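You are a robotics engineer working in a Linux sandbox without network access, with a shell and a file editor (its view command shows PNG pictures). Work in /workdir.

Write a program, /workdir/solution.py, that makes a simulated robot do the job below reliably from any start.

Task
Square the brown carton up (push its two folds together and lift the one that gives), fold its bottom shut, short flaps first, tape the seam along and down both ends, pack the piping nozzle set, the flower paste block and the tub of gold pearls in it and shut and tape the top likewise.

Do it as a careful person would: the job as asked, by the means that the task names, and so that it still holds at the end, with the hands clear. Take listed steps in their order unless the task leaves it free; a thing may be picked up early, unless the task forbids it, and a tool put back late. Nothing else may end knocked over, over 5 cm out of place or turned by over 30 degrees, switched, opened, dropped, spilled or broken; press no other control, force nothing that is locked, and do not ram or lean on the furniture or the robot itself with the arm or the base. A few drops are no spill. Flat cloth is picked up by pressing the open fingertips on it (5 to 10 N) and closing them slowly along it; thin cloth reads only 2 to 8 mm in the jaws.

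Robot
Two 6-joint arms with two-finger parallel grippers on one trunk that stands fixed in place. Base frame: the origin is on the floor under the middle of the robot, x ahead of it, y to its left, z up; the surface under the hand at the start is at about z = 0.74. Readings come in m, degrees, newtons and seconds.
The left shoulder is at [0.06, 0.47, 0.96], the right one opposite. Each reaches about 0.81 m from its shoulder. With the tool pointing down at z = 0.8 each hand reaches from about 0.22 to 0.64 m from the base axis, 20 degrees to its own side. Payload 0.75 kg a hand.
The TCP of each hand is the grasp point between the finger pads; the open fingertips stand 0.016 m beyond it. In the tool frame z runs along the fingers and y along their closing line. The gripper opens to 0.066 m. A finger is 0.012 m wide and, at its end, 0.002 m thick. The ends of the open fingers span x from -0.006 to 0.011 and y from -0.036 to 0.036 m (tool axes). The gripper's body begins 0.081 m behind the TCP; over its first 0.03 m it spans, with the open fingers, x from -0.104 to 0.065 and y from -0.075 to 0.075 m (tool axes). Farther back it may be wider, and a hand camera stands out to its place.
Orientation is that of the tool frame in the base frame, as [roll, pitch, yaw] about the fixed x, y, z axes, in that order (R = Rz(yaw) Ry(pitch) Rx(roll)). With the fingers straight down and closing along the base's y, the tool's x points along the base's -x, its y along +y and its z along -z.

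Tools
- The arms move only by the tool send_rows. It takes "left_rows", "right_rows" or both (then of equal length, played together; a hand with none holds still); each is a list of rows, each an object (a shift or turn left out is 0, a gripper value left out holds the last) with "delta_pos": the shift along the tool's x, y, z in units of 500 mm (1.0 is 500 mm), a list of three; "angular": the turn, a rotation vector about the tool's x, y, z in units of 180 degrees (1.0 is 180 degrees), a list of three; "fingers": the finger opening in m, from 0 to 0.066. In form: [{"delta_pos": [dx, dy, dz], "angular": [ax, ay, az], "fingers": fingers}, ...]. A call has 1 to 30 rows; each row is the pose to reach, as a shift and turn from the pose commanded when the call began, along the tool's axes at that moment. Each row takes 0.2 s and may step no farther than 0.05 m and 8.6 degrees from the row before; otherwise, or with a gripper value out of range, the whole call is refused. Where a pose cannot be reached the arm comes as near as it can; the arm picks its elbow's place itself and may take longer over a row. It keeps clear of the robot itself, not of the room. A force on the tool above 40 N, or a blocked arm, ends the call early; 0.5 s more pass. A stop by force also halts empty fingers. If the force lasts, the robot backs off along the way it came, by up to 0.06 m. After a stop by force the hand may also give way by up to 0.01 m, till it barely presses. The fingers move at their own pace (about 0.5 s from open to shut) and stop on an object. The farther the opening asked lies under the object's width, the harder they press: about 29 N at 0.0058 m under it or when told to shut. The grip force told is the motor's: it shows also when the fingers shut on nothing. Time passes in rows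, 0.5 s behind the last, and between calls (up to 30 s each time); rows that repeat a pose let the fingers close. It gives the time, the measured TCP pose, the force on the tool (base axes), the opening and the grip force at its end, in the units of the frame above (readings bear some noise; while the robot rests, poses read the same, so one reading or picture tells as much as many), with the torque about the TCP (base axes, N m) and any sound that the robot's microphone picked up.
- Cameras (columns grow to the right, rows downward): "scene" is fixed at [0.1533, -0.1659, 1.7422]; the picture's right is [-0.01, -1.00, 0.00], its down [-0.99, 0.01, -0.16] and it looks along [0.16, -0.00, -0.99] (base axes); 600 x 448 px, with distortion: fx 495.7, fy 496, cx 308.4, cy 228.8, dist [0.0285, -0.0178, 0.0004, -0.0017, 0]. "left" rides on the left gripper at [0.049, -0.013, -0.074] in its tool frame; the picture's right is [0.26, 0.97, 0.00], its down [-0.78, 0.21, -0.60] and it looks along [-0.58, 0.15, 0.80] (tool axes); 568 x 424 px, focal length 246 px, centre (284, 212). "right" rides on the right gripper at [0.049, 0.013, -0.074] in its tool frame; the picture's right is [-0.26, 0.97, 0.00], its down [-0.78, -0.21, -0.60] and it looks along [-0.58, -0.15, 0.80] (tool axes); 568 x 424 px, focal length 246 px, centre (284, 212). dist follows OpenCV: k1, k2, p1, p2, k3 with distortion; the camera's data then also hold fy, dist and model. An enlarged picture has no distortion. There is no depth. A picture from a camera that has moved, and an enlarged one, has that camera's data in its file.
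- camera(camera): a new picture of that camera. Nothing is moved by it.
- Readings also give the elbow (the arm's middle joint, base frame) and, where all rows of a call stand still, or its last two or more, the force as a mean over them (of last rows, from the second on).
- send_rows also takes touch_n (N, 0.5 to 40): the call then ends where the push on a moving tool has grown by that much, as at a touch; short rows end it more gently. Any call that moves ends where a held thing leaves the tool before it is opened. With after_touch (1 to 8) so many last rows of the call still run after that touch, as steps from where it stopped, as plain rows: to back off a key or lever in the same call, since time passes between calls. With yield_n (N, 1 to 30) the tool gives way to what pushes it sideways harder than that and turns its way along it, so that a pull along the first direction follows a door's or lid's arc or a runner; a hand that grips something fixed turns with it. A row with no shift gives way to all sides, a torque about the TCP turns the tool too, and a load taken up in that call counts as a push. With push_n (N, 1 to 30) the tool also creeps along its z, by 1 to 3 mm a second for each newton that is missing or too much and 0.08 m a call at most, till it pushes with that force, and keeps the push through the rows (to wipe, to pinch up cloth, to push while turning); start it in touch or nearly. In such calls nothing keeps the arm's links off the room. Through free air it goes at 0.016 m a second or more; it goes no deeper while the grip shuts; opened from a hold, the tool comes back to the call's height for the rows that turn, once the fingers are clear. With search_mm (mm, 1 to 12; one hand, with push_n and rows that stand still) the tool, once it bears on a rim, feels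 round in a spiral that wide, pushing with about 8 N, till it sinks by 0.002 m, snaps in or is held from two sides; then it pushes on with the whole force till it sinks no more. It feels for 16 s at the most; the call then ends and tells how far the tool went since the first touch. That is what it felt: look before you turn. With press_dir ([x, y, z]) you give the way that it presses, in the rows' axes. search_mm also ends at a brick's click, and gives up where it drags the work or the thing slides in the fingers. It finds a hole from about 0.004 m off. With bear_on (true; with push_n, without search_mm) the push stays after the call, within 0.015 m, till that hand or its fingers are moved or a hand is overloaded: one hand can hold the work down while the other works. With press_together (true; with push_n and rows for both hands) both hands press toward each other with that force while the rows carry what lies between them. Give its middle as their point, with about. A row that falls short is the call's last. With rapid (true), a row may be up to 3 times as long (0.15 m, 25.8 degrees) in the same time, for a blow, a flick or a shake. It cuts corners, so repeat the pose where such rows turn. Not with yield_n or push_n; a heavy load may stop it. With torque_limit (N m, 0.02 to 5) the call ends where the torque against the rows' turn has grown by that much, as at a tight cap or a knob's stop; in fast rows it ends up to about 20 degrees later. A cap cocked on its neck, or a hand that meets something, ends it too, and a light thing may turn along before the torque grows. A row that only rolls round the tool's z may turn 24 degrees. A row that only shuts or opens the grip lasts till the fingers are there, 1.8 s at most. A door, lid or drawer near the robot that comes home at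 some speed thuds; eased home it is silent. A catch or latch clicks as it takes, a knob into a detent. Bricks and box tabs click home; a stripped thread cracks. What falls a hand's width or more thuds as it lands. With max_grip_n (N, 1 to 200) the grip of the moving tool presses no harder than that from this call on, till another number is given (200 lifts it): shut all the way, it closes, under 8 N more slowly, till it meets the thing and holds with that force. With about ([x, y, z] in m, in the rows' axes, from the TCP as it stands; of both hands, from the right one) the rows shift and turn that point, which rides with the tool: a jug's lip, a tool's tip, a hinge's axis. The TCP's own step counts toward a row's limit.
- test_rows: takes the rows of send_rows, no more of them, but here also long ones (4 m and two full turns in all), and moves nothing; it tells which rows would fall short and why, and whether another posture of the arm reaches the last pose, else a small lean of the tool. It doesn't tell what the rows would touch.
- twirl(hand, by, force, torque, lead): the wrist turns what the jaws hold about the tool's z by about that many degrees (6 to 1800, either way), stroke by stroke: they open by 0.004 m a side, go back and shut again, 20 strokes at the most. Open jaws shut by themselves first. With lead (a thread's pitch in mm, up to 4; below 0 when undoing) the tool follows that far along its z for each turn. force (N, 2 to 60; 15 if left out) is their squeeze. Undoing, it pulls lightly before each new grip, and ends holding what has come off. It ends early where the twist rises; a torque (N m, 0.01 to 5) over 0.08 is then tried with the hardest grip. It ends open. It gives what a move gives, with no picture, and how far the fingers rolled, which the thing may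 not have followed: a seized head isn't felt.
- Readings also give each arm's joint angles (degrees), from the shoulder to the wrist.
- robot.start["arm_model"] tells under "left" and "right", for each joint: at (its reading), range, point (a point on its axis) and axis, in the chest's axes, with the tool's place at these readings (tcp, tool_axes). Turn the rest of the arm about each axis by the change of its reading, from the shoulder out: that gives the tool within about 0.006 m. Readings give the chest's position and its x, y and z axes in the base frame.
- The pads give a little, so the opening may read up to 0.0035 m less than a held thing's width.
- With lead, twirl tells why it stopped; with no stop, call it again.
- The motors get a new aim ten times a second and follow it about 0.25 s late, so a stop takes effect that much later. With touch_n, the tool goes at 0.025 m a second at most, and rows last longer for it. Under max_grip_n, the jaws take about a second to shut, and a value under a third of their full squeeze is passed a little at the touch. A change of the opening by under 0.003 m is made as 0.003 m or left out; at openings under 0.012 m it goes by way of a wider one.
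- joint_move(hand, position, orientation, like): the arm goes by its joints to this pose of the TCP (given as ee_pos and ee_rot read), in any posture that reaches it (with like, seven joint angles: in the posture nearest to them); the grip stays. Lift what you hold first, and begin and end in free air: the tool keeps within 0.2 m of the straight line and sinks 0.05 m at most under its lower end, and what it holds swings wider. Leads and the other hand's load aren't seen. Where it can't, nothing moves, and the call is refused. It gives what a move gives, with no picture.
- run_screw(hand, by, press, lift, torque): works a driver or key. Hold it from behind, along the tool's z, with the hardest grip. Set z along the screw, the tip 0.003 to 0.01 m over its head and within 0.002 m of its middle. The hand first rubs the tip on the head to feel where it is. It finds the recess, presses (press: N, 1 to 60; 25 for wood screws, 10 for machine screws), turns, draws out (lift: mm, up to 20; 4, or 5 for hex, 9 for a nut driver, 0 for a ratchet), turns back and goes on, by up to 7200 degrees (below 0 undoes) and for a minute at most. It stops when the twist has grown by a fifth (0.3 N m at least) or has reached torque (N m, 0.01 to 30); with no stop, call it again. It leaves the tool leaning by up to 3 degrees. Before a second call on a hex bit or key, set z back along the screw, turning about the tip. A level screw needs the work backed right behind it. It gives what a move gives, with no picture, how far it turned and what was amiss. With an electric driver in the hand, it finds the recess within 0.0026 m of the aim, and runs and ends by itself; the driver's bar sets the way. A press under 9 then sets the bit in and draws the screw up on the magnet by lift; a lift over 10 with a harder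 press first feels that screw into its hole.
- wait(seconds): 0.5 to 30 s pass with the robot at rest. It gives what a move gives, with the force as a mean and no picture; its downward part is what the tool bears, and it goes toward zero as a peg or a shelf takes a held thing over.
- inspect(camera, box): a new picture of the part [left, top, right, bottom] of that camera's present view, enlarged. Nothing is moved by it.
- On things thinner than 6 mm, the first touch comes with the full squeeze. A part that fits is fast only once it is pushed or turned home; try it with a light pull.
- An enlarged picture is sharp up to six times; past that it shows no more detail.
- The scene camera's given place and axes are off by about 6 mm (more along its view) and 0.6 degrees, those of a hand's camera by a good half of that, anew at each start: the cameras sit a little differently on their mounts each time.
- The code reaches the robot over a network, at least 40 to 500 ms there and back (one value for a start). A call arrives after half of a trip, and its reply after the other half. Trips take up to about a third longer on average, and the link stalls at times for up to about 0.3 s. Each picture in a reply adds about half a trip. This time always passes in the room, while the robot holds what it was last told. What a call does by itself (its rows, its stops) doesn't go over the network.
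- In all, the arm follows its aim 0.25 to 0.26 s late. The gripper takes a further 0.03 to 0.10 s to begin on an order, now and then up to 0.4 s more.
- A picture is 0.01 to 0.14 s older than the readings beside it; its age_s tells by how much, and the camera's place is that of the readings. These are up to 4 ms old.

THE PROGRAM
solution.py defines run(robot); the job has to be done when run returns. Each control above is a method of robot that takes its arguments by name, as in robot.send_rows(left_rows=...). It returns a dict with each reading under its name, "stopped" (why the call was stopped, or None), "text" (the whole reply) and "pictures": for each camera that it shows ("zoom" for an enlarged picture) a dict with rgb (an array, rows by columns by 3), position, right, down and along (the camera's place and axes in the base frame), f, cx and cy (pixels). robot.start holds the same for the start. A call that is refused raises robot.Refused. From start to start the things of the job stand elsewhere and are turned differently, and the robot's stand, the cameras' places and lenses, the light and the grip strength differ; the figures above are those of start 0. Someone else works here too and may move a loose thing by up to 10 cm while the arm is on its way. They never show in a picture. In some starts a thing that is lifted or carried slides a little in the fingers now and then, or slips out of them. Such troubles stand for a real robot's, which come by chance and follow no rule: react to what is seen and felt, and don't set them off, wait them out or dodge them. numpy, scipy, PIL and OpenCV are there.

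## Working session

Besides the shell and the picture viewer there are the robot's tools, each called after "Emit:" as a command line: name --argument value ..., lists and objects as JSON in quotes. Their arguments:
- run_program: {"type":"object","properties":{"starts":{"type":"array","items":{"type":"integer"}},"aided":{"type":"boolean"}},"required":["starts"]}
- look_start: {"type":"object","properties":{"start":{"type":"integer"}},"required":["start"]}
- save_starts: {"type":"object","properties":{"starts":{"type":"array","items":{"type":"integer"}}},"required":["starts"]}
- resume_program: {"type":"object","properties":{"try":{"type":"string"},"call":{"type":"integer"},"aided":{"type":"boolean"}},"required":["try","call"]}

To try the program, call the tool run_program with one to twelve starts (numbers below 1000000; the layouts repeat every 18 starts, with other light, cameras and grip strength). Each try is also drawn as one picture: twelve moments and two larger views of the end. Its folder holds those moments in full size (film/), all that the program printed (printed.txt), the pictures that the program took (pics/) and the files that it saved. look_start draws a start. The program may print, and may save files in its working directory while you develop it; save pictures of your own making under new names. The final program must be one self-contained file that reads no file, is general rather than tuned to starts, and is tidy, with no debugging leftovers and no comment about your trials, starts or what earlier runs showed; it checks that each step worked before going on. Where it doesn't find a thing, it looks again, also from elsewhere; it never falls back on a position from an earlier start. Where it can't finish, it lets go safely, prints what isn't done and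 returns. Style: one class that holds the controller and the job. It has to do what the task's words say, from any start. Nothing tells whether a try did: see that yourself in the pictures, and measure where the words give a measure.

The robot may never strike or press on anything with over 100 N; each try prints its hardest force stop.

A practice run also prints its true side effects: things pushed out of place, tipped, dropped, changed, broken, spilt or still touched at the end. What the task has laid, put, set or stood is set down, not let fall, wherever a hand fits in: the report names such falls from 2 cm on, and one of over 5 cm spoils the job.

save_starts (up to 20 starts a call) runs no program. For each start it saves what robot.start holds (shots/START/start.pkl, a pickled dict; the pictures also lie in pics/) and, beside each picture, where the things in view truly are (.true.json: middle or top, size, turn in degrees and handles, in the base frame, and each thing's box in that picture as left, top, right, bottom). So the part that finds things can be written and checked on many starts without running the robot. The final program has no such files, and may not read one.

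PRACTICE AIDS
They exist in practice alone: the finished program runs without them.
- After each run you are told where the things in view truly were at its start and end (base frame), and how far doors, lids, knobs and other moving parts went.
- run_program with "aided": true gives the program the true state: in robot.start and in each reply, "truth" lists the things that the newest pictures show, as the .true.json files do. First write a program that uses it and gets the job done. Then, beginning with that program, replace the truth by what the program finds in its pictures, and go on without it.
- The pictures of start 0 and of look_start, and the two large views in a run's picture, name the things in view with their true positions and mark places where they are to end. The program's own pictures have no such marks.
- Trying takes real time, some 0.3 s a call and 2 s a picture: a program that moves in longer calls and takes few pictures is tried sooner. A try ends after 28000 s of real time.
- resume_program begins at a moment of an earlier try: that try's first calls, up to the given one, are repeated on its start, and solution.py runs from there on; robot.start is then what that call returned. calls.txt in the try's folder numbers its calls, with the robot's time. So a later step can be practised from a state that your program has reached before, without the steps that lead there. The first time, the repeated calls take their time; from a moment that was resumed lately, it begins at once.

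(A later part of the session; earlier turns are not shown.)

```bash
cd /workdir && cat src/b_vision.py src/b_w_calib.py tools/dev2.py tools/mk2.py tools/dry2.py tools/lg2.py tools/env2.py x/g1.py x/g2.py
```

```text
# ---------------------------------------------------------------- pictures

# A picture with its camera: place, axes (right, down, along as columns) and lens.
View = namedtuple("View", "rgb p R f centre dist")


def view_of(picture):
    return View(np.asarray(picture["rgb"]), vec(*picture["position"]),
                np.column_stack([picture[k] for k in ("right", "down", "along")]).astype(float),
                vec(picture["f"], picture.get("fy", picture["f"])), vec(picture["cx"], picture["cy"]),
                vec(*picture.get("dist", np.zeros(5))))


def project(view, points):
    """Pixels (column, row) of points in the base frame."""
    local = (np.asarray(points) - view.p) @ view.R
    depth = np.maximum(local[..., 2], 0.01)
    x, y = local[..., 0] / depth, local[..., 1] / depth
    k1, k2, p1, p2, k3 = view.dist
    r = np.minimum(x * x + y * y, 2.5)
    gain = 1 + r * (k1 + r * (k2 + r * k3))
    bent = np.stack([x * gain + 2 * p1 * x * y + p2 * (r + 2 * x * x), y * gain + p1 * (r + 2 * y * y) + 2 * p2 * x * y], -1)
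    return bent * view.f + view.centre - 0.5


def sample(image, pixels):
    """Image values at pixels (n, m, 2); nan outside the picture."""
    pixels = np.asarray(pixels, np.float32)
    return cv2.remap(image, pixels[..., 0], pixels[..., 1], cv2.INTER_LINEAR,
                     borderMode=cv2.BORDER_CONSTANT, borderValue=(np.nan,) * 4)


def silhouette(view, solids, grow=1):
    """Mask of convex solids, each given by its corners."""
    mask = np.zeros((view.rgb.shape[0] * grow, view.rgb.shape[1] * grow), np.uint8)
    for corners in solids:
        pixels = np.clip((project(view, corners) + 0.5) * grow - 0.5, -9000, 9000)
        cv2.fillConvexPoly(mask, cv2.convexHull(np.round(pixels * 8).astype(np.int32)), 1, shift=3)
    return mask


CUBE = np.array([[i, j, k] for i in (0, 1) for j in (0, 1) for k in (0, 1)], float)
CUBE_EDGES = [(i, j) for i in range(8) for j in range(i) if np.abs(CUBE[i] - CUBE[j]).sum() == 1]


def block(corner, a, b, c):
    """The eight corners of a block with these three edges."""
    return corner + CUBE @ np.array([a, b, c])


def outline(view, blocks, spacing=0.008):
    """Points on the blocks' joint outline: each as weights of the corners, and the outward normal in the picture."""
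    corners = np.vstack(blocks)
    weights, ends = [], []
    for n, solid in enumerate(blocks):
        for i, j in CUBE_EDGES:
            count = int(np.linalg.norm(solid[i] - solid[j]) / spacing)
            for t in (np.arange(count) + 0.5) / max(count, 1):
                row = np.zeros(len(corners))
                row[[8 * n + i, 8 * n + j]] = 1 - t, t
                weights.append(row)
                ends.append(unit(solid[j] - solid[i]))
    weights = np.array(weights)
    points = weights @ corners
    pixels = project(view, points)
    along = project(view, points + 0.001 * np.array(ends)) - pixels
    normals = along[:, ::-1] * [1, -1] / (np.linalg.norm(along, axis=1, keepdims=True) + 1e-9)
    mask = silhouette(view, blocks, 3).astype(np.float32)
    reach = np.array([-4, -0.8, 0.8, 4])[None, :, None]
    inside = sample(mask, (pixels[:, None] + reach * normals[:, None] + 0.5) * 3 - 0.5)
    outward = inside[:, :2].mean(1) - inside[:, 2:].mean(1)
    keep = np.abs(np.nan_to_num(outward)) > 0.85
    return weights[keep], normals[keep] * np.sign(outward[keep])[:, None]


def tints(view):
    """Lightness, warmth (red against blue) and greenness of each pixel."""
    rgb = cv2.GaussianBlur(view.rgb.astype(np.float32), (0, 0), 0.7) + 3
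    return rgb.mean(2), np.log(rgb[..., 0] / rgb[..., 2]), np.log(rgb[..., 1] ** 2 / (rgb[..., 0] * rgb[..., 2]))


def card_map(view, expected):
    """+1 where the picture shows brown card, -1 where it shows the grey table, 0 for anything else."""
    light, warm, green = tints(view)
    lit = light > 0.35 * np.percentile(light, 75)
    near = cv2.dilate(expected, np.ones((81, 81), np.uint8)) > 0
    grey = np.percentile(warm[lit & near], 15) if (lit & near).any() else 0
    seed = (expected > 0) & lit & (warm > grey + 0.15)
    if seed.sum() < 50:
        return np.zeros_like(light)
    card = np.median(warm[seed])
    score = np.clip((warm - (card + grey) / 2) / (0.35 * (card - grey)), -1, 1)
    other = (warm > card + 1.3 * (card - grey)) | (np.abs(green - np.median(green[seed])) > 0.25)
    return np.where(lit & ~other, score, 0).astype(np.float32)


def find_edges(score, pixels, normals, reach, window=4):
    """How far along each normal the card really ends; nan where no clear edge is seen."""
    steps = np.arange(-reach - window, reach + window + 0.25, 0.5)
    profile = np.nan_to_num(sample(score, pixels[:, None] + steps[None, :, None] * normals[:, None]))
    total = np.c_[np.zeros(len(profile)), np.cumsum(profile, 1)]
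    n = 2 * window
    inner, outer = (total[:, n:-n] - total[:, :-2 * n]) / n, (total[:, 2 * n:] - total[:, n:-n]) / n
    places = steps[n - 1:-n] + 0.25
    best = np.argmax(inner - outer - 0.2 * np.abs(places) / reach, 1)
    rows = np.arange(len(best))
    a, b = inner[rows, best], outer[rows, best]
    return np.where((a > 0.5) & (b < -0.4), places[best] + (a + b) * window / 2 * 0.5, np.nan)


def fit_outline(view, shape, guess, spread, reaches):
    """Fits the parameters of shape(parameters), a list of blocks, to the edge of the card in the picture.
    Returns them, the matched edge points, and the share of the outline that was confirmed."""
    x = np.array(guess, float)
    score = card_map(view, silhouette(view, shape(x)))
    for reach in reaches:
        blocks = shape(x)
        weights, normals = outline(view, blocks)
        pixels = project(view, weights @ np.vstack(blocks))
        off = find_edges(score, pixels, normals, reach) if len(pixels) else np.zeros(0)
        found = np.isfinite(off)
        if found.sum() < 12:
            return x, None, 0.0
        match = weights[found], pixels[found] + off[found, None] * normals[found], normals[found]
        x = least_squares(lambda x: np.r_[edge_errors(view, shape(x), match), (x - guess) / spread], x,
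                          loss="soft_l1", f_scale=max(0.4, reach / 8), x_scale=spread, max_nfev=12).x
    return x, match, np.sum(np.abs(edge_errors(view, shape(x), match)) < 1.5) / len(pixels)


def edge_errors(view, blocks, match):
    weights, targets, normals = match
    return ((project(view, weights @ np.vstack(blocks)) - targets) * normals).sum(1)


GRID = 0.004
GROUND = np.stack(np.meshgrid(np.arange(0.06, 0.98, GRID), np.arange(-0.84, 0.66, GRID), [0.0], indexing="ij"), -1)[:, :, 0]


def from_above(view, image, height):
    """An image laid out on the level at this height: rows along x, columns along y; nan where unseen."""
    points = GROUND + height * Z
    ahead = (points - view.p) @ view.R[:, 2] > 0.03
    return np.where(ahead, sample(image, project(view, points)), np.nan)


def colours(view):
    """Lightness, warmth and greenness of each pixel, against those of the grey table."""
    light, warm, green = tints(view)
    light = light / np.percentile(light, 75)
    lit = light > 0.35
    plain = lit & (np.hypot(warm - np.percentile(warm[lit], 35), green - np.median(green[lit])) < 0.12)
    return light, np.where(light > 0.15, warm - np.median(warm[plain]), 0), np.where(light > 0.15, green - np.median(green[plain]), 0)


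def best_rectangle(view, height, length, width, turns):
    """Where a brown rectangle of this size lies on that level: its middle and the direction of its length."""
    light, warm, green = colours(view)
    card = (warm > 0.17) & (warm < 0.95) & (np.abs(green) < 0.2)
    score = np.nan_to_num(from_above(view, np.where(light > 0.35, 2.0 * card - 1, 0).astype(np.float32), height))
    offsets = np.stack(np.meshgrid(*[np.arange(-62, 63) * GRID] * 2, [0.0], indexing="ij"), -1)[:, :, 0]
    results = []
    for turn in turns:
        beyond = np.maximum(np.abs(offsets @ heading(turn)) - length / 2, np.abs(offsets @ heading(turn + 90)) - width / 2)
        template = np.where(beyond < 0, 1, np.where(beyond < 0.02, -1, 0)).astype(np.float32)
        response = cv2.filter2D(score.astype(np.float32), -1, template, borderType=cv2.BORDER_CONSTANT)
        results.append((response.max(), turn, GROUND[np.unravel_index(response.argmax(), response.shape)]))
    _, turn, middle = max(results, key=lambda r: r[0])
    return middle, turn


# ---------------------------------------------------------------- calibration

JOINT_SPREAD = np.radians([1.0, 0.6, 0.6, 2.5, 2.5, 3.5])
MOUNT_SPREAD = vec(0.0025, 0.0025, 0.0025, 0.004, 0.004, 0.004)
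SCENE_SPREAD = vec(0.005, 0.005, 0.010, 0.007, 0.007, 0.007)

# Views for the calibration: which way the tool tilts, by how much, and its roll.
SURVEY = [(-30, 65, 150), (-90, 25, -30), (60, 45, 150), (30, 25, -30)]


def true_view(view, camera, q, errors):
    """A view with its camera where it truly is; q: the joint readings of the arm that carries it."""
    if camera == "scene":
        return view._replace(p=view.p + errors[:3], R=Rotation.from_rotvec(errors[3:]).as_matrix() @ view.R)
    (p0, R0), (p, R) = forward(camera, q)[:2], forward(camera, q + errors[:6])[:2]
    return view._replace(p=p + R @ (R0.T @ (view.p - p0) + errors[6:9]),
                         R=R @ Rotation.from_rotvec(errors[9:]).as_matrix() @ R0.T @ view.R)


def solve_errors(shots, flat):
    """Finds the offsets of the joints and cameras from pictures (view, camera, joints) of the flat carton.
    Returns them, the carton's place, and for each picture the share of the outline that agrees."""
    spread = np.r_[0.02, 0.02, 3, SCENE_SPREAD, JOINT_SPREAD, MOUNT_SPREAD, JOINT_SPREAD, MOUNT_SPREAD]
    guess = np.r_[flat[:3], np.zeros(30)]
    parts = {"scene": slice(3, 9), "left": slice(9, 21), "right": slice(21, 33)}
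    x = guess

    def errors_of(x, matches):
        blocks = flat_shape(x)
        return [edge_errors(true_view(*shot, x[parts[shot[1]]]), blocks, m[1]) if m[2] > 0.2 else np.zeros(0)
                for shot, m in zip(shots, matches)]

    for slack, reaches in ((1.0, (45, 25, 10, 4, 2)), (0.3, (15, 5, 2)), (0.05, (3, 2))):
        matches, blocks = [], flat_shape(x)
        for shot in shots:
            view = true_view(*shot, x[parts[shot[1]]])
            matches.append(fit_outline(
                view, lambda d: [(b - view.p) @ Rotation.from_rotvec(d[3:]).as_matrix() + view.p + d[:3] for b in blocks],
                np.zeros(6), slack * vec(0.02, 0.02, 0.02, 0.1, 0.1, 0.1), reaches))
        x = least_squares(lambda x: np.r_[0.4 * np.concatenate(errors_of(x, matches)), 0.4 * (x - guess) / spread], x,
                          loss="cauchy" if slack < 1 else "soft_l1", f_scale=0.5, x_scale=spread, max_nfev=25).x
    shares = [m[2] * np.mean(np.abs(e) < 1.5) if len(e) else 0.0 for m, e in zip(matches, errors_of(x, matches))]
    return {camera: x[part] for camera, part in parts.items()}, x[:3], shares


import pickle, sys
np.set_printoptions(precision=4,suppress=True,linewidth=220)
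def mm(a): return np.round(np.asarray(a)*1e3).astype(int)
class Dev(CartonJob):
    last=None
    def __init__(s,robot,state=None):
        Dev.last=s
        s.truth={}; s.seen=[]; s.n=0; s.log=[]; s.dry=robot.__class__.__name__=='F'
        super().__init__(robot)
        if state: s.__dict__.update({k:v for k,v in state.items() if k not in('dry',)}); s.want={h:Goal(*g) for h,g in s.want.items()}; s.revive()
        s.eat(robot.start)
    def revive(s):
        for k,v in list(s.__dict__.items()):
            if isinstance(v,dict) and '__nt' in v: s.__dict__[k]=globals()[v['__nt']](*v['v'])
    def eat(s,r):
        for t in r.get('truth',[]) or []: s.truth[t['name'].replace('brown carton ','')]=t
        if r.get('pictures'): s.seen=[t['name'].replace('brown carton ','') for t in r.get('truth',[]) or []]
    def call(s,name,**kw):
        r=super().call(name,**kw); s.n+=1; s.eat(r)
        if 'left_ee_pos' in r and name not in('camera','inspect'):
            s.log.append((s.n,name,dict(s.sent),{k:v for k,v in r.items() if k not in('pictures','text','truth')},{h:tuple(g) for h,g in s.want.items()},{h:d.copy() for h,d in s.drag.items()}))
            extra=[l for l in r['text'].split('\n') if l and not l.startswith(('stops so far','stopped','clock','left_','right_','chest','left joints allow','right joints allow'))]
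            if extra: print('  !!',s.n,str(extra)[:150])
            if r['stopped']: print('  STOP',s.n,r['stopped'][11:70])
        elif name in('camera','inspect'): s.log.append((s.n,name,kw,r.get('truth'),{k:v for k,v in s.now.items() if k not in('pictures','text','truth')}))
        return r
    def mark(s,name):
        d={k:({'__nt':type(v).__name__,'v':tuple(v)} if hasattr(v,'_fields') else v) for k,v in s.__dict__.items() if k not in('robot','now','log','scene')}; d['scene']={'__nt':'View','v':tuple(s.scene._replace(rgb=np.zeros(s.scene.rgb.shape[:2]+(0,),np.uint8)))}; d['want']={h:tuple(g) for h,g in s.want.items()}
        pickle.dump(d,open(f'state_{name}.pkl','wb')); print('MARK',name,s.n,'t%.0f'%s.now['clock']); s.dump()
    def dump(s): pickle.dump(s.log,open('log.pkl','wb'))
    def rep(s,*hs):
        for h in hs:
            p,R=s.pose(h); g=s.want[h]
            print(f"{s.n} {h[0].upper()} p{mm(p)} e{mm(p-g.p)} a{np.round(np.degrees(R@turn_between(g.R,R)))} F{np.round(s.now[h+'_contact_force']).astype(int)} o{s.opening(h)*1e3:.1f} q{np.round(np.degrees(s.joints(h))).astype(int)}")
    def note(s,what,*hs):
        if s.verbose: print(s.n,what,*[f"{h[0].upper()}e{mm(s.pose(h)[0]-s.want[h].p)}o{s.opening(h)*1e3:.0f}" for h in hs])
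    verbose=True
    def show(s,w,span):
        s.pic(); t=s.truth.get('brown carton',{'centre':[0,0,0]}); print(s.n,w,'sh',s.shear(),'t',t.get('tilt'),'c',mm(t['centre']),'d',mm(span-np.linalg.norm(s.tip('left')-s.tip('right'))) if span else '',*[f"{h[0].upper()}e{mm(s.pose(h)[0]-s.want[h].p)}" for h in HANDS])
    def find_item(s,name):
        s.pic()
        t=s.truth[name]; return Item(vec(*t['centre']),None if name==TUB else heading(t['yaw']))
    def tflat(s):
        if s.dry and 'brown carton' not in s.truth:
            t=s.truth['inside']; u=heading(t['yaw']+180); return np.r_[(vec(*t['top'])+0.045*np.cross(u,Z))[:2],bearing(u)]
        t=s.truth['brown carton']; return np.r_[t['centre'][:2],wrap(t['yaw']+180)]
    def shear(s):
        T=s.truth; return next((T[k]['now'] if k!='back wall' else 180-T[k]['now'] for k in('left wall','right wall','back wall') if k in s.seen),-1)
    def pic(s,cam='scene',box=None):
        if box is None: return s.call('camera',camera=cam)['pictures'][cam]
        return s.call('inspect',camera=cam,box=[int(b) for b in box])['pictures']['zoom']
    def zoom(s,p,half=0.2):
        if not hasattr(s,'cam0'): s.cam0={k:v for k,v in (s.robot.start.get('pictures',{}).get('scene') or s.pic()).items() if k!='rgb'}
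        c=s.cam0; d=np.array(p)-c['position']; z=d@c['along']; u=c['f']*(d@c['right'])/z+c['cx']; v=c['f']*(d@c['down'])/z+c['cy']; w=c['f']*half/z
        return s.pic('scene',[max(0,u-w*4/3),max(0,v-w),min(599,u+w*4/3),min(447,v+w)])
    def tr(s,items=False):
        o=[]
        for k in s.seen:
            t=s.truth[k]
            if 'now' in t and (abs(t['now'])<0.5 or k in('back wall','right wall') and 'left wall' in s.seen): continue
            if 'now' in t: o.append(''.join(w[0] for w in k.split()).upper().rstrip('F')+f"={t['now']:.0f}" if 'flap' in k else f"{k[0].upper()}W={t['now']:.0f}")
            elif k in('brown carton','red tape gun') or items and k in ITEMN: o.append(f"{k[-3:]}{mm(t['centre'])}y{t['yaw']:.0f}t{t['tilt']:.0f}")
        print('   T',' '.join(sorted(o)))
    def boxf(s):
        T={k:s.truth[k] for k in s.seen}
        a=-unit(sum(vec(*T[k]['axis']) for k in T if k.endswith('wall')))
        u=unit(sum(g*vec(*T[k]['axis']) for k,g in(('front bottom flap',1),('back bottom flap',-1),('front top flap',-1),('back top flap',1)) if k in T))
        u=unit(u-a*(u@a)); w=np.cross(a,u)
        th=T['left wall']['now'] if 'left wall' in T else T['right wall']['now'] if 'right wall' in T else 180-T['back wall']['now']
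        return vec(*T['brown carton']['centre'])+0.00175*w+0.075*(-cosd(th)*u+sind(th)*w),u,a,w,th
    def tbox(s,guess):
        s.pic(); s.tr()
        if s.dry: return guess
        C,u=s.boxf()[:2]; u=unit(level(u)); return Carton(C,u*np.sign(u@guess.u))
ITEMN=('piping nozzle set','flower paste block','tub of gold pearls')
def U(g): return heading(g+90)
import sys,base64,glob
# mk2.py exp.py [state.pkl]
src=''.join(open(f).read() for f in sorted(glob.glob('/workdir/src/[a-y]_*.py')))+open('/workdir/tools/dev2.py').read()
st='None'
if len(sys.argv)>2: st='pickle.loads(__import__("base64").b64decode(%r))'%base64.b64encode(open(sys.argv[2],'rb').read())
src+='\nSTATE='+st+'\n'+open(sys.argv[1]).read()
src+='''
_run=run
def run(robot):
    try: _run(robot)
    except Exception as e:
        if robot.__class__.__name__=='F': raise
        import traceback; print('FAIL',repr(e)[:150],[f'{f.name}:{f.lineno}' for f in traceback.extract_tb(e.__traceback__)[1:]])
    finally:
        if Dev.last: Dev.last.dump()
'''
open('/workdir/solution.py','w').write(src)
"""dry run of solution.py (new core). usage: dry2.py runs/X callno [v] | dry2.py start N [v]"""
import sys,pickle,runpy,numpy as np,os,json,glob
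sys.path.insert(0,'/workdir/tools')
from body import *
from scipy.spatial.transform import Rotation as Rot
QLO=np.radians([-175,-104,2,-172,-105,-172]); QHI=np.radians([175,70,178,172,126,172])
G=runpy.run_path('/workdir/solution.py'); ST=G.get('STATE'); n=int(sys.argv[2]); fk,ik=G['forward'],G['inverse']
if sys.argv[1]=='start':
    last={k:v for k,v in pickle.load(open(f'/workdir/shots/{n}/start.pkl','rb')).items() if k!='pictures'}
    last['truth']=[t for f in glob.glob(f'/workdir/shots/{n}/pics/*.true.json') for t in json.load(open(f))['things']]; n=0
else:
    log=[l for l in pickle.load(open(sys.argv[1]+'/log.pkl','rb')) if l[1] not in('camera','inspect')]; last=([l for l in log if l[0]<=n] or log[:1])[-1][3]
LF=next((t for t in (list(ST['truth'].values()) if ST else last.get('truth',[])) if t['name']=='carton leaflet'),None)
os.makedirs('/tmp/dry',exist_ok=True); os.chdir('/tmp/dry')
PICS=pickle.load(open(f'/workdir/shots/{sys.argv[2] if sys.argv[1]=="start" else 0}/start.pkl','rb'))['pictures']
class F:
    class Refused(Exception): pass
    def __init__(s):
        s.d=dict(last); s.d['truth']=list(ST['truth'].values()) if ST else last.get('truth',[])
        s.c={h:((ST.get('cmd') or ST['sent'])[h] if ST and ST["n"]==n else (np.array(last[h+'_ee_pos']),Rot.from_euler('xyz',last[h+'_ee_rot'],degrees=True).as_matrix())) for h in('left','right')}
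        s.q={h:np.radians(np.delete(last[h+'_joint angles'],2)) for h in s.c}; s.k=n; s.t=0; s.start=s.out()
    def out(s):
        for h in s.c:
            s.d[h+'_ee_pos']=list(s.c[h][0]); s.d[h+'_ee_rot']=list(Rot.from_matrix(s.c[h][1]).as_euler('xyz',degrees=True)); s.d[h+'_joint angles']=list(np.insert(np.degrees(s.q[h]),2,0))
        c=dict(rgb=np.zeros((448,600,3),np.uint8),position=np.array([.15,-.16,1.74]),right=np.array([0,-1.,0]),down=np.array([-.99,0,-.16]),along=np.array([.16,0,-.99]),f=495,cx=300,cy=224)
        return dict(s.d,clock=s.t,stopped=None,text='',pictures=dict(PICS,zoom=PICS['scene']))
    def send_rows(s,**kw):
        s.k+=1; S=dict(s.c); N=max(len(kw.get(h+'_rows') or []) for h in s.c); bad={}
        def note(k,v): bad[k]=min(bad.get(k,1e9),v)
        assert N<=30
        for i in range(N):
            for h in s.c:
                if not kw.get(h+'_rows'): continue
                r=kw[h+'_rows'][i]; p0,R0=S[h]
                p=p0+R0@np.array(r.get('delta_pos',[0,0,0]))*.5; R=R0@Rot.from_rotvec(np.array(r.get('angular',[0,0,0]))*np.pi).as_matrix()
                assert np.linalg.norm(p-s.c[h][0])<=.05 and np.degrees(Rot.from_matrix(R.T@s.c[h][1]).magnitude())<=8.6
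                s.c[h]=(p,R); q=ik(h,p,R,s.q[h])
                if 'fingers' in r: s.d[h+'_opening']=r['fingers']
                if q[2]<np.radians(46): note(h[0]+' q3',np.degrees(q[2]))
                if abs(q[4])<np.radians(10): note(h[0]+' q5',abs(np.degrees(q[4])))
                for j in np.where((q<QLO)|(q>QHI))[0]: note(h[0]+' LIMIT q%d'%(j+1),-abs(np.degrees(q[j])))
                if np.abs(q-s.q[h]).max()>0.45: note(h[0]+' jump',-np.degrees(np.abs(q-s.q[h]).max()))
                s.q[h]=q
            if i%2==0 or i==N-1:
                B={h:body(G,h,s.q[h],s.d[h+'_opening']) for h in s.c}; g=gap(B['left'],B['right'])
                if g<0.02: note('arms',g*1e3)
                for h in s.c:
                    if plate(B[h])<0.012: note(h[0]+' plate',plate(B[h])*1e3)
                    P=B[h][0]
                    if LF is not None:
                        a=np.radians(LF['yaw']+90); d=P[:,:2]-LF['centre'][:2]; x=d@[np.cos(a),np.sin(a)]; y=d@[-np.sin(a),np.cos(a)]
                        g=np.maximum(np.maximum((-0.097+(P[:,2]-0.74)*0.73-x)*0.8,np.abs(y)-0.21),P[:,2]-1.005)-B[h][1]
                        if g.min()<0.025: note(h[0]+' leaflet',g.min()*1e3)
                    z=(B[h][0][:,2]-B[h][1]).min()-0.74
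                    if z<-0.005 or (B[h][0][:B[h][2]-60,2].min()<0.748): note(h[0]+' table',z*1e3)
        if bad: print('>>>',s.k,{k:round(v) for k,v in bad.items()},file=sys.stderr if len(sys.argv)<4 else sys.stdout)
        s.t+=0.8+0.2*N
        return s.out()
    def joint_move(s,hand,position,orientation,like=None):
        s.k+=1; s.t+=3; s.c[hand]=(np.array(position),Rot.from_euler('xyz',orientation,degrees=True).as_matrix()); s.q[hand]=ik(hand,*s.c[hand]); return s.out()
    def wait(s,seconds): s.k+=1; s.t+=seconds; return s.out()
    def __getattr__(s,k):
        def f(**kw): s.k+=1; s.t+=0.4; return s.out()
        return f
r=F(); o=sys.stdout
if len(sys.argv)<4: sys.stdout=open('/dev/null','w')
G['run'](r); print('dry ok, calls to',r.k,'sim s',round(r.t),file=o)
exec(open('/workdir/tools/env2.py').read())
run,a,b=sys.argv[1],int(sys.argv[2]),int(sys.argv[3]); hs=[h for h in HANDS if len(sys.argv)<5 or h[0] in sys.argv[4]]
st=sorted(glob.glob(f'/workdir/runs/{run}/state_*.pkl')); E=pickle.load(open(st[0],'rb'))['errors'] if st else {h:np.zeros(12) for h in HANDS}
for l in loadlog(run):
    if a<=l[0]<=b and l[1] not in('camera','inspect'):
        o=''
        for h in hs:
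            q=np.radians(np.delete(l[3][h+'_joint angles'],2))+E[h][:6]; p,R=forward(h,q)[:2]; g=l[4][h]
            o+=f" | p{mm(p)} e{mm(p-g[0])} a{np.round(np.degrees(R@turn_between(g[1],R))).astype(int)} F{np.round(l[3][h+'_contact_force']).astype(int)} o{l[3][h+'_opening']*1e3:.1f} g{l[3][h+'_finger_force']:.0f} q{np.round(np.degrees(q)).astype(int)}"
        print(l[0],'t%.0f'%l[3]['clock'],o,(l[3]['stopped'] or '')[:40])
import glob,json,pickle,os,sys
open('/tmp/allsrc.py','w').write(''.join(open(_f).read() for _f in sorted(glob.glob('/workdir/src/[a-y]_*.py')))); exec(compile(open('/tmp/allsrc.py').read(),'/tmp/allsrc.py','exec'))
from PIL import Image
np.set_printoptions(precision=4,suppress=True,linewidth=220)
def mm(a): return np.round(np.asarray(a)*1e3).astype(int)
def loadpic(path):
    c=json.load(open(path.replace('.png','.json'))); c['rgb']=np.array(Image.open(path).convert('RGB')); return c
def loadview(path): return view_of(loadpic(path))
def loadlog(run): return pickle.load(open(f'/workdir/runs/{run}/log.pkl','rb'))
def truth_of(log):
    T={}
    for l in log:
        if l[1] in('camera','inspect'):
            for t in l[3] or []: T.setdefault(t['name'].replace('brown carton ',''),t)
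    return T
def flat_world(c,yaw):
    u=heading(yaw+180); R=np.column_stack([u,Z,np.cross(u,Z)]); o=level(c)+(TABLE+CARD)*Z+R@(HALF_WIDTH*vec(-cosd(2),sind(2),0))
    return [b@R.T+o for b in carton_blocks(2)]
def draw(view,pix,col=(0,255,0),k=2,im=None):
    im=cv2.resize(view.rgb,None,fx=k,fy=k,interpolation=cv2.INTER_CUBIC) if im is None else im
    for p in pix:
        if np.isfinite(p).all(): cv2.circle(im,tuple(np.round(((p+.5)*k-.5)*8).astype(int)),10,col,-1,cv2.LINE_AA,3)
    return im
def save(ims,ncol=2,path='/workdir/out/m.png'):
    h=max(i.shape[0] for i in ims); w=max(i.shape[1] for i in ims); o=np.zeros((h*((len(ims)+ncol-1)//ncol),w*ncol,3),np.uint8)
    for n,i in enumerate(ims): o[n//ncol*h:n//ncol*h+i.shape[0],n%ncol*w:n%ncol*w+i.shape[1]]=i
    Image.fromarray(o).save(path)
def shots(run):
    """(log entry, path) of each picture the program took"""
    L=[l for l in loadlog(run) if l[1] in('camera','inspect')]
    F=sorted((f for f in glob.glob(f'/workdir/runs/{run}/pics/*.png') if not os.path.basename(f).startswith('000')),key=lambda f:int(os.path.basename(f).split('_')[0]))
    return list(zip(L,F[len(F)-len(L):] if len(F)>len(L) else F))
def run(robot):
    b=Dev(robot,STATE); b.wake()
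    if b.dry:
        flat=b.tflat(); mid=vec(*flat[:2],0.745)-0.075*heading(flat[2])
        for h in HANDS:
            for a in SURVEY: b.go(**{h:looking_at(h,mid,*a)},by_joints=True)
            b.rest(h)
    else:
        flat=b.attempt(b.calibrate); b.pic(); print('cal',np.round(b.shares,1),np.round((flat-b.tflat())*[1e3,1e3,1],1),'trim',*[np.round(np.degrees(b.trim[h][1:3]),2) for h in HANDS])
    lx=b.truth['carton leaflet']['centre'][0] if 'carton leaflet' in b.truth else flat[0]+0.3
    gy=b.truth['red tape gun']['centre'][1] if 'red tape gun' in b.truth else -0.45
    cx=max(0.335,lx-0.41); b.verbose=False
    for name,place in((PASTE,(cx+0.18,0.345)),(NOZZLES,(cx+0.10,0.345)),(TUB,(cx+0.17,0.25))): b.attempt(b.park,name,place,hands=['left'])
    b.rest('left'); b.pic(); print('park',*[(mm(vec(*b.truth[n]['centre'][:2])-p).tolist(),b.truth[n]['yaw']) for n,p in((PASTE,(cx+0.18,0.345)),(NOZZLES,(cx+0.10,0.345)),(TUB,(cx+0.17,0.25)))]); b.verbose=True; b.mark('a')
    target=vec(max(0.325,lx-0.37),max(-0.04,gy+0.39),90)
    for _ in range(2):
        if (np.abs(flat-target)<(0.025,0.025,8)).all(): break
        b.slide_flat(flat,target); b.rest(*HANDS); flat=target if b.dry else b.find_flat()[0]; print('slide',np.round((flat-target)*[1e3,1e3,1]),np.round((flat-b.tflat())*[1e3,1e3,1],1))
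    b.mark('b')
    b.square(np.r_[flat,2]); b.rest(*HANDS); b.show('end',0); b.zoom(vec(*flat[:2],0.8),0.2); b.mark('c')
def run(robot):
    b=Dev(robot,STATE); flat=b.tflat() if b.dry else b.find_flat()[0]
    b.square(np.r_[flat,2]); b.rest(*HANDS); b.show('end',0); b.zoom(vec(*flat[:2],0.8),0.2); b.mark('c')
```

```bash
cd /workdir && cat runs/048_start10/printed.txt | tail -20; python3 tools/lg2.py 048_start10 72 90; cat x/f1.py
```

```text
79 touch Le[ 1  1 -3]o0 Re[0 0 1]o66
81 6N sh 2.0 t 0 c [344  31 743] d 0 Le[ 2 -2 -2] Re[0 5 0]
  STOP 82 row 16 (left hand): the force on the tool passed its limit 
FAIL Setback('stopped in row 16 (left hand): the force on the tool passed its limit at 40 N (the readings are from after the stop)') ['run:912', 'square:815', 'go_through:606', 'go:602']
74 t144  | p[343 144 856] e[-3 -4  2] a[ 1 -1 -2] F[ 2 -1  2] o0.0 g25 q[ 34  17 121  67  37 -22] | p[ 340 -222  867] e[-3 -9 -4] a[-2  0  1] F[0 0 3] o65.6 g0 q[ 37  10 117  13  47  28] 
75 t146  | p[342 142 768] e[-4 -7  2] a[ 1 -1 -2] F[-4  3  4] o0.0 g26 q[ 34  32 121  87  34 -47] | p[ 338 -220  773] e[-6 -7 -2] a[-1  0  1] F[3 1 1] o65.6 g0 q[ 37  23 121  19  31  20] 
76 t147  | p[340 145 749] e[-6 -3 -4] a[ 2 -1 -2] F[-6  7 11] o0.0 g26 q[ 34  34 121  90  33 -50] | p[ 337 -220  762] e[-6 -8 -1] a[-2  1  1] F[ 0 -2 14] o65.3 g0 q[ 37  25 121  20  29  19] 
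77 t148  | p[340 145 749] e[-6 -4 -4] a[ 2  0 -2] F[-7  8 13] o0.0 g26 q[ 34  34 121  90  33 -50] | p[ 338 -216  768] e[-5 -9 -3] a[-2  1  2] F[-1 -2 -5] o65.6 g0 q[ 37  25 120  19  31  20] 
78 t149  | p[340 145 749] e[-6 -4 -4] a[ 2  0 -2] F[-7  7 13] o0.0 g26 q[ 34  34 121  90  33 -50] | p[ 340 -215  770] e[-4 -8 -1] a[-2  0  1] F[ 2  2 -4] o65.6 g0 q[ 38  24 120  19  30  21] 
79 t151  | p[340 145 749] e[-6 -4 -4] a[ 2  0 -2] F[-7  7 13] o0.0 g26 q[ 34  34 121  89  33 -50] | p[ 339 -198  770] e[-4 -8 -1] a[-2  0  1] F[-4 -5  2] o65.6 g0 q[ 40  26 117  17  31  25] 
80 t152  | p[341 143 750] e[-5 -6 -3] a[ 1 -1 -2] F[0 6 3] o0.0 g26 q[ 34  34 121  90  33 -51] | p[ 339 -199  769] e[-4 -4 -2] a[-1  0  1] F[ 5  0 -4] o65.9 g2 q[ 39  26 118  19  31  23] 
82 t156  | p[341 144 751] e[-5 -5 -2] a[ 1  0 -2] F[0 1 2] o0.0 g26 q[ 34  34 121  90  34 -50] | p[ 346 -185  838] e[  2 -15 -11] a[-1 -1  0] F[ 1 -2  3] o65.9 g1 q[ 41  17 114  14  41  32] stopped in row 16 (left hand): the force
def item_R(long_axis,lean):
    """tool x along the item, leaning towards the camera's side"""
    return axes(-Z*cosd(lean)-long_axis*sind(lean),long_axis)
def park(b,name,to):
    t=b.truth[name]; c=vec(*t['centre']); top=t['foot_top_z'][1]; a=heading(t['yaw']); a=a*np.sign(a@vec(-1,1,0))
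    R=item_R(a,5); p=level(c)+(top-0.003)*Z
    b.go(left=Goal(p+0.12*Z,R,OPEN),by_joints=True); b.go(left=Goal(p+0.04*Z,R)); b.rep('left'); b.pic('left')
    b.go(left=Goal(p,R),step=0.012); b.rep('left'); b.grip('left',0); b.rep('left')
    b.load['left']=(1.0,ZERO); R2=item_R(Y,5); q=vec(*to,p[2])
    b.go(left=Goal(p+0.08*Z,R),step=0.02); b.rep('left'); b.go(left=[Goal(q+0.08*Z,R2),Goal(q+0.02*Z,R2)],step=0.02); b.go(left=Goal(q,R2),step=0.008); b.rep('left')
    b.load['left']=(0,ZERO); b.grip('left',OPEN); b.go(left=Goal(q+0.1*Z,R2)); b.pic(); b.tr(True)
def run(robot):
    b=Dev(robot,STATE); box=b.tbox(Carton(vec(.374,-.03,ON_FLAPS),U(67))); box=Carton(level(box.centre)+ON_FLAPS*Z,box.u)
    b.go(left=Goal(vec(.35,.3,1.1),item_R(-X,10)),right=Goal(vec(.33,-.4,1.05),axes(-Z+Y,-X),0.0),by_joints=True)
    park(b,'piping nozzle set',(0.47,0.37)); b.mark('a')
    def pads(box,gap=0.0,up=0.0,F=0.0,tilt=0.0,roll=0.0,f=None):
        o={}
        for h,s in SIDE.items():
            n=s*box.v; R=spin(box.v,roll)@axes(-n*cosd(tilt)-Z*sind(tilt),box.u)
            o[h]=tip_goal(box.at(0,0,up)+(HALF_WIDTH+CARD+gap)*n,R,f,-F*n)
        return o
    def mv(*L,**k):
        b.go(**{h:[l[h] for l in L] for h in HANDS},**k)
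    def show(): b.rep(*HANDS); b.pic(); b.tr()
    T=dict(tilt=45,f=0.0)
    mv(pads(box,0.05,0.12,**T),by_joints=True); mv(pads(box,0.04,0.035,**T),pads(box,0.012,0.035,**T)); mv(pads(box,0.002,0.035,7,**T),step=0.006); show()
    to=Carton(vec(0.345,0.02,ON_FLAPS),U(88))
    mv(pads(box,0.002,0.05,7,**T),pads(to,0.002,0.05,7,**T),pads(to,0.002,0.033,7,**T),step=0.012,turn=4); b.rep(*HANDS)
    mv(pads(to,0.002,0.033,0,**T),pads(to,0.03,0.035,0,**T),step=0.012)
    box=b.tbox(to); box=Carton(level(box.centre)+0.831*Z,box.u); b.mark('b')
    mv(pads(box,0.03,0.01,f=0.05),pads(box,0.012,0,f=0.05),step=0.02); b.settle(*HANDS); b.rep(*HANDS); b.zoom(box.at(0,0.2,0),0.13)
    mv(pads(box,0.002,0,8),step=0.006); show()
    mv(pads(box,0.002,0.085,8),step=0.015); show()
    mv(*[pads(box,0.002,0.085,8,roll=r) for r in range(10,91,10)],turn=5); show()
    mv(*[pads(box,0.002,0.085,8,roll=r) for r in range(100,181,10)],turn=5); show()
    mv(pads(box,0.002,0.02,8,roll=180),step=0.015); mv(pads(box,0.002,-0.003,8,roll=180),step=0.006); show()
    mv(pads(box,0.002,0,0,roll=180),pads(box,0.03,0.005,0,roll=180),pads(box,0.06,0.15,0,roll=180),step=0.015); show(); b.mark('c')
```

```bash
cd /workdir && cat exp/box.py exp/gun.py
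```

```text
def boxf(b):
    """centre, u (left), a (bottom->top), w (front->back), shear"""
    T={k:b.truth[k] for k in b.seen}
    a=-unit(sum(V(*T[k]['axis']) for k in T if k.endswith('wall')))
    u=unit(sum(s*V(*T[k]['axis']) for k,s in(('front bottom flap',1),('back bottom flap',-1),('front top flap',-1),('back top flap',1)) if k in T))
    u=unit(u-a*(u@a)); w=np.cross(a,u)
    th=T['left wall']['now'] if 'left wall' in T else T['right wall']['now'] if 'right wall' in T else 180-T['back wall']['now']
    t=np.radians(th); return V(*T['brown carton']['centre'])+0.00175*w+0.075*(-np.cos(t)*u+np.sin(t)*w),u,a,w,th
def flat(u): return unit(u*V(1,1,0))
def paddle(C,u,side,rho,gap,gam=45,f=0.066):
    v=np.cross(u,Z); d=-Z*np.cos(np.radians(rho))+v*np.sin(np.radians(rho)); g=np.radians(gam)
    R=frame(-side*u*np.cos(g)+d*np.sin(g),d); return tip(C+side*(0.1085+gap)*u,R,f)
def both(b,f,**kw):
    return b.go(left=f('left',1),right=f('right',-1),**kw)
def tumble(b,C,u,h0,h1,dest,F=9,r0=20):
    """C: contact centre now; turns near end up by 90 deg"""
    b.jgo(**{h:paddle(C+0.16*Z,u,s,0,0.08) for h,s in(('left',1),('right',-1))})
    both(b,lambda h,s:[paddle(C,u,s,r0,0.06),paddle(C,u,s,r0,0.03)],step=0.02,quiet=True)
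    both(b,lambda h,s:b.ff(h,paddle(C,u,s,r0,0.0),-s*F*u),step=0.008); b.tr(); b.pic()
    def P(k):
        ang=90*k; hz=0.74+h0*np.cos(np.radians(ang))+h1*np.sin(np.radians(ang))
        p=C+(dest-C)*min(1,2*k); p[2]=hz+0.02
        return p,unit(u+(Y-u)*min(1,2*k)),r0-ang
    ks=np.linspace(0,1,10)
    both(b,lambda h,s:[b.ff(h,paddle(P(k)[0],P(k)[1],s,P(k)[2],0),-s*F*P(k)[1]) for k in ks[:5]],step=0.015,astep=4); b.tr(); b.pic()
    both(b,lambda h,s:[b.ff(h,paddle(P(k)[0],P(k)[1],s,P(k)[2],0),-s*F*P(k)[1]) for k in ks[5:]],step=0.015,astep=4); b.tr()
    E=P(1)[0]-0.025*Z
    both(b,lambda h,s:b.ff(h,paddle(E,Y,s,r0-90,0),-s*F*Y),step=0.008); b.tr(); b.pic()
    both(b,lambda h,s:[paddle(E,Y,s,r0-90,0.03),paddle(E+0.05*Z,Y,s,-30,0.08)],step=0.015,quiet=True); b.pic(); b.tr()
def pinchR(u,rho,psi,sx):
    v=np.cross(u,Z); d=-Z*np.cos(np.radians(rho))+v*np.sin(np.radians(rho)); g=np.radians(psi)
    return frame(d*np.cos(g)+u*np.sin(g),sx*u)
def lean(d,t,cube=1):
    """tool leaning toward horizontal d by t deg; cube=1: camera side underneath/outward"""
    a=np.radians(t); return frame(-d*np.sin(a)-Z*np.cos(a),cube*d)
def onflap(H,n,ph,r,off=0.0055):
    a=np.radians(ph); return H+r*(-n*np.sin(a)+Z*np.cos(a))+off*(n*np.cos(a)+Z*np.sin(a))
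def side(u,s,t,hv=-1):
    """tool leaning outward along s*u, rail along u, housing toward the robot"""
    a=np.radians(t); return frame(-s*u*np.sin(a)-Z*np.cos(a),-hv*np.cross(u,Z))
def U(g): a=np.radians(g); return V(-np.sin(a),np.cos(a),0)
def pinch_short(C,u,s,ph,r=0.058,psi=15,dv=0.015,f=None):
    v=np.cross(u,Z); a=np.radians(ph); e=-s*u*np.sin(a)+Z*np.cos(a); g=np.radians(psi)
    return C+s*0.1068*u+0.047*Z+r*e+dv*v,frame(-e*np.cos(g)+v*np.sin(g),-v),f
def pinch_long(C,u,s,ph=0,du=0,r=0.055,psi=0,f=None,sx=-1):
    """s=+1 far (back) flap, -1 near flap"""
    v=np.cross(u,Z); a=np.radians(ph); e=-s*v*np.sin(a)+Z*np.cos(a); g=np.radians(psi)
    return C+s*0.0768*v+0.051*Z+r*e+du*u,frame(-e*np.cos(g)+u*np.sin(g),sx*u),f
def poke(C,u,s,ph,r=0.06,dv=0,out=30,fw=20,off=0.0055,up=0):
    v=np.cross(u,Z); R=frame(-Z-s*u*np.tan(np.radians(out))+v*np.tan(np.radians(fw)),-v)
    return tip(onflap(C+s*0.105*u+0.047*Z,s*u,ph,r,off)+up*Z+dv*v,R,0.0)
def poke_long(C,u,s,ph,r=0.06,du=0,out=30,sw=20,off=0.0055,up=0,f=0.0,x=None):
    v=np.cross(u,Z); R=frame(-Z-s*v*np.tan(np.radians(out))-u*np.tan(np.radians(sw)),u if x is None else x)
    return tip(onflap(C+s*0.075*v+0.051*Z,s*v,ph,r,off)+up*Z+du*u,R,f)
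def straddle(C,u,du=0,up=0,sw=20,dv=0,f=0.066):
    v=np.cross(u,Z); return tip(C+(0.0545+up)*Z+du*u+dv*v,frame(-Z-u*np.tan(np.radians(sw)),u),f)
def pad(C,n,half,hz,ph,r=0.06,out=50,off=0.0055,up=0,f=0.066):
    a=np.radians(out); return tip(onflap(C+half*n+hz*Z,n,ph,r,off)+up*Z,frame(-n*np.sin(a)-Z*np.cos(a),n),f)
def DRY(b): return b.r.__class__.__name__=='F'
def look(b,C=None,u=None):
    b.pic(); b.tr()
    if not DRY(b) or C is None: C,u=boxf(b)[:2]
    u=flat(u); return C,u,np.cross(u,Z)
def press(b,h,g,H,n,pose,r=0.06,end=92,dph=14,ph0=0,lead=0.045,verbose=True):
    """h pushes flap (hinge H, outward n) by feedback while g holds. pose(pt,ph)->(tcp,R,f) puts the pushing tip at pt"""
    g0=b.pose(g)[0] if g else None; ph=ph0
    for i in range(16):
        d=(b.pose(g)[0]-g0)*V(1,1,0) if g else 0*Z
        if i:
            pt=b.pose(h)[0]-pose(0*Z,ph)[0]-H-d; ph=np.degrees(np.arctan2(-pt@n,pt[2])+np.arcsin(0.004/np.hypot(pt@n,pt[2])))
            if verbose: print(f'  ph {ph:.0f} r {np.hypot(pt@n,pt[2])*1e3:.0f} d {d@n*1e3:.0f} e{np.round((b.cmd[h][0]-b.pose(h)[0])*1e3)}',end=''); b.tr()
            if ph>end-2: return True
        nx=min(ph+dph,end+3); t=pose(onflap(H+d,n,nx,r,0.004),nx)
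        e=b.cmd[h][0]-b.pose(h)[0] if i else 0*Z; e=e*min(1,lead/(np.linalg.norm(e)+1e-9))
        k={h:(t[0]+e-0.5*d,)+t[1:]}
        if g: k[g]=(b.cmd[g][0]-0.5*d,None)
        if not b.go(step=0.01,quiet=True,**k): return False
    return False
def gunth(u,th):
    """th: lean of the gun from upright; <0 handle leans toward travel u"""
    return gunR(u,th)
def gunrep(b,C,u):
    t=b.truth['red tape gun']; v=np.cross(u,Z); M=np.array([u,v,Z]); c=V(*t['centre']); h=V(*t['handles'][0])
    d=c-h; a=np.arctan2(d@u,-d[2])-np.arctan2(-0.017,0.094)*1; Rg=gunR(u,np.degrees(a)); r=c+Rg@ROLLER
    print('   gun c',np.round(M@(c-C)*1e3),'h',np.round(M@(h-C)*1e3),'th %.0f'%np.degrees(a),'roller',np.round(M@(r-C)*1e3),'seen' if 'red tape gun' in b.seen else 'OLD')
def GT(beta,gx=-0.045):
    p,R=grasp_T(beta,gx); return p,R@rv(Z,180)
def other(q):
    q=q+V(0,0,0,np.pi,-2*q[4],np.pi); q[[3,5]]=(q[[3,5]]+np.pi)%(2*np.pi)-np.pi; return q
def jq(b,h,Q,f=None,**kw):
    q=ik(h,*b.cmd[h],b.q(h)); L=[]
    for t in Q:
        n=int(np.abs(t-q).max()/0.1)+1; L+=[fk(h,q+(t-q)*k/n)[:2]+(f,) for k in range(1,n+1)]; q=t
    return b.go(**{h:L},step=0.049,astep=8.5,**kw)
def load(h,t,q,F,at,W=4.5,com=None):
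    """command that holds the gun's weight and presses with F at point at"""
    q=ik(h,t[0],t[1],q); J=jac(h,q); F=np.array(F,float)
    w=np.r_[F+W*Z,np.cross(at-t[0],F)+np.cross(com-t[0],W*Z)]
    return fk(h,q+J.T@w/KP)[:2],q
FRIC=np.radians([0.18,0.8,0.5,0.6,0.2,0.2]); SAG=np.radians([0,0.45,0.07,0,0,0])
from scipy.optimize import least_squares
def inhand(b,G):
    """true gun pose in the read tool frame, as a grasp G"""
    if DRY(b) or 'red tape gun' not in b.seen: print('   gun unseen'); return G
    t=b.truth['red tape gun']; c=V(*t['centre']); h=V(*t['handles'][0]); p,R=b.pose('right'); R0=R@G[1].T
    def res(w):
        Rg=Rot.from_rotvec(w).as_matrix()@R0; x=Rg[:,0]; a=np.radians(t['yaw'])
        return np.r_[(c+Rg@V(-0.094,-0.017,0)-h)/0.0005,(np.degrees(np.arccos(Rg[2,2]))-t['tilt'])/0.4,(x[0]*np.sin(a)-x[1]*np.cos(a))/0.008,w/0.08]
    w=least_squares(res,np.zeros(3)).x; Rg=Rot.from_rotvec(w).as_matrix()@R0
    N=(Rg.T@(p-c),Rg.T@R); print('   inhand tcp',np.round(N[0]*1e3),'dw',np.round(np.degrees(Rg.T@w),1),'droller',np.round((R@N[1].T@(ROLLER-N[0])-R@G[1].T@(ROLLER-G[0]))*1e3)); return N
def track(b,paths,step=0.02,astep=6,W={},**kw):
    """paths[h]=[(p,R,F,at,f)] wanted poses; adds stiffness and friction feed-forward"""
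    out={}
    m=max(len(w) for w in paths.values()); S=b.mem.setdefault('trk',{}); rows={h:[] for h in paths}
    for h in paths:
        if h not in S or np.linalg.norm(S[h]['cmd']-b.cmd[h][0])>1e-6:
            p,R=b.pose(h); q=b.q(h); qc=ik(h,*b.cmd[h],q); S[h]=dict(p=p,R=R,F=0*Z,q=q,s=np.clip((qc-q+SAG)/FRIC,-1,1))
    for i in range(m):
        T={h:w[min(i,len(w)-1)] for h,w in paths.items()}
        n=int(max(max(np.linalg.norm(t[0]-S[h]['p'])/step,np.degrees(Rot.from_matrix(S[h]['R'].T@t[1]).magnitude())/astep,np.linalg.norm(t[2]-S[h]['F'])/2.5) for h,t in T.items()))+1
        for h,t in T.items():
            s=S[h]; p0,R0,F0=s['p'],s['R'],s['F']; d=Rot.from_matrix(R0.T@t[1]).as_rotvec()
            for k in range(1,n+1):
                p=p0+(t[0]-p0)*k/n; R=R0@Rot.from_rotvec(d*k/n).as_matrix(); F=F0+(t[2]-F0)*k/n
                q=ik(h,p,R,s['q']); s['s']=np.clip(s['s']+(q-s['q'])/0.004,-1,1); s['q']=q
                w=np.r_[F,np.cross(R@t[3],F)]
                if h in W: w=w+np.r_[W[h][0]*Z,np.cross(R@W[h][1],W[h][0]*Z)]
                rows[h].append(fk(h,q+jac(h,q).T@w/KP-SAG+FRIC*s['s'])[:2]+(t[4],))
            s.update(p=t[0],R=t[1],F=t[2])
    ok=b.go(**rows,step=0.049,astep=8.5,quiet=True,**kw)
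    for h in paths: S[h]['cmd']=b.cmd[h][0] if ok else 9*Z
    return ok
def wall_pose(C,n,half,roll,tau,F=0,f=0.066,gap=0):
    """open fingertips on the wall with outward normal n; roll: matrix; housing down at roll=I"""
    R=roll@frame(-n,Z)@rv(Y,-tau); return tip(C+(half+gap)*n,R)[:2]+(-F*n,TIP,f)
ROLLER=V(0.142,-0.053,0)
def grasp_T(beta,gx=-0.055,gz=-0.003):
    a=np.radians(beta); return V(gx,-0.017,gz),frame(V(np.sin(a),0,-np.cos(a)),V(-np.cos(a),0,-np.sin(a)))
def gunR(t,al,n=-Z):
    a=np.radians(al); x=n*np.cos(a)+t*np.sin(a); y=n*np.sin(a)-t*np.cos(a); return np.column_stack([x,y,np.cross(x,y)])
def at_roller(p,Rg,G): return (p+Rg@(G[0]-ROLLER),Rg@G[1])
def pick_gun(b,G):
    t=b.truth['red tape gun']; c=V(*t['centre']); Rg=rv(Z,t['yaw']); p=c+Rg@G[0]; R=Rg@G[1]
    b.go(right=(p-0.08*R[:,2]+0.05*Z,R,0.05),quiet=True); b.go(right=[(p-0.05*R[:,2],R),(p-0.004*Z,R)],step=0.015)
    b.pic('right')
    b.go(right=(None,None,0.0),hold=5); b.tr()
    b.go(right=(p+0.15*Z,R),step=0.015); b.tr()
def geo(b):
    t=b.truth['brown carton']; a=np.radians(t['yaw']+180); c=V(*t['centre'][:2],0.74); u=V(np.cos(a),np.sin(a),0); return c,u,np.cross(u,Z)
```

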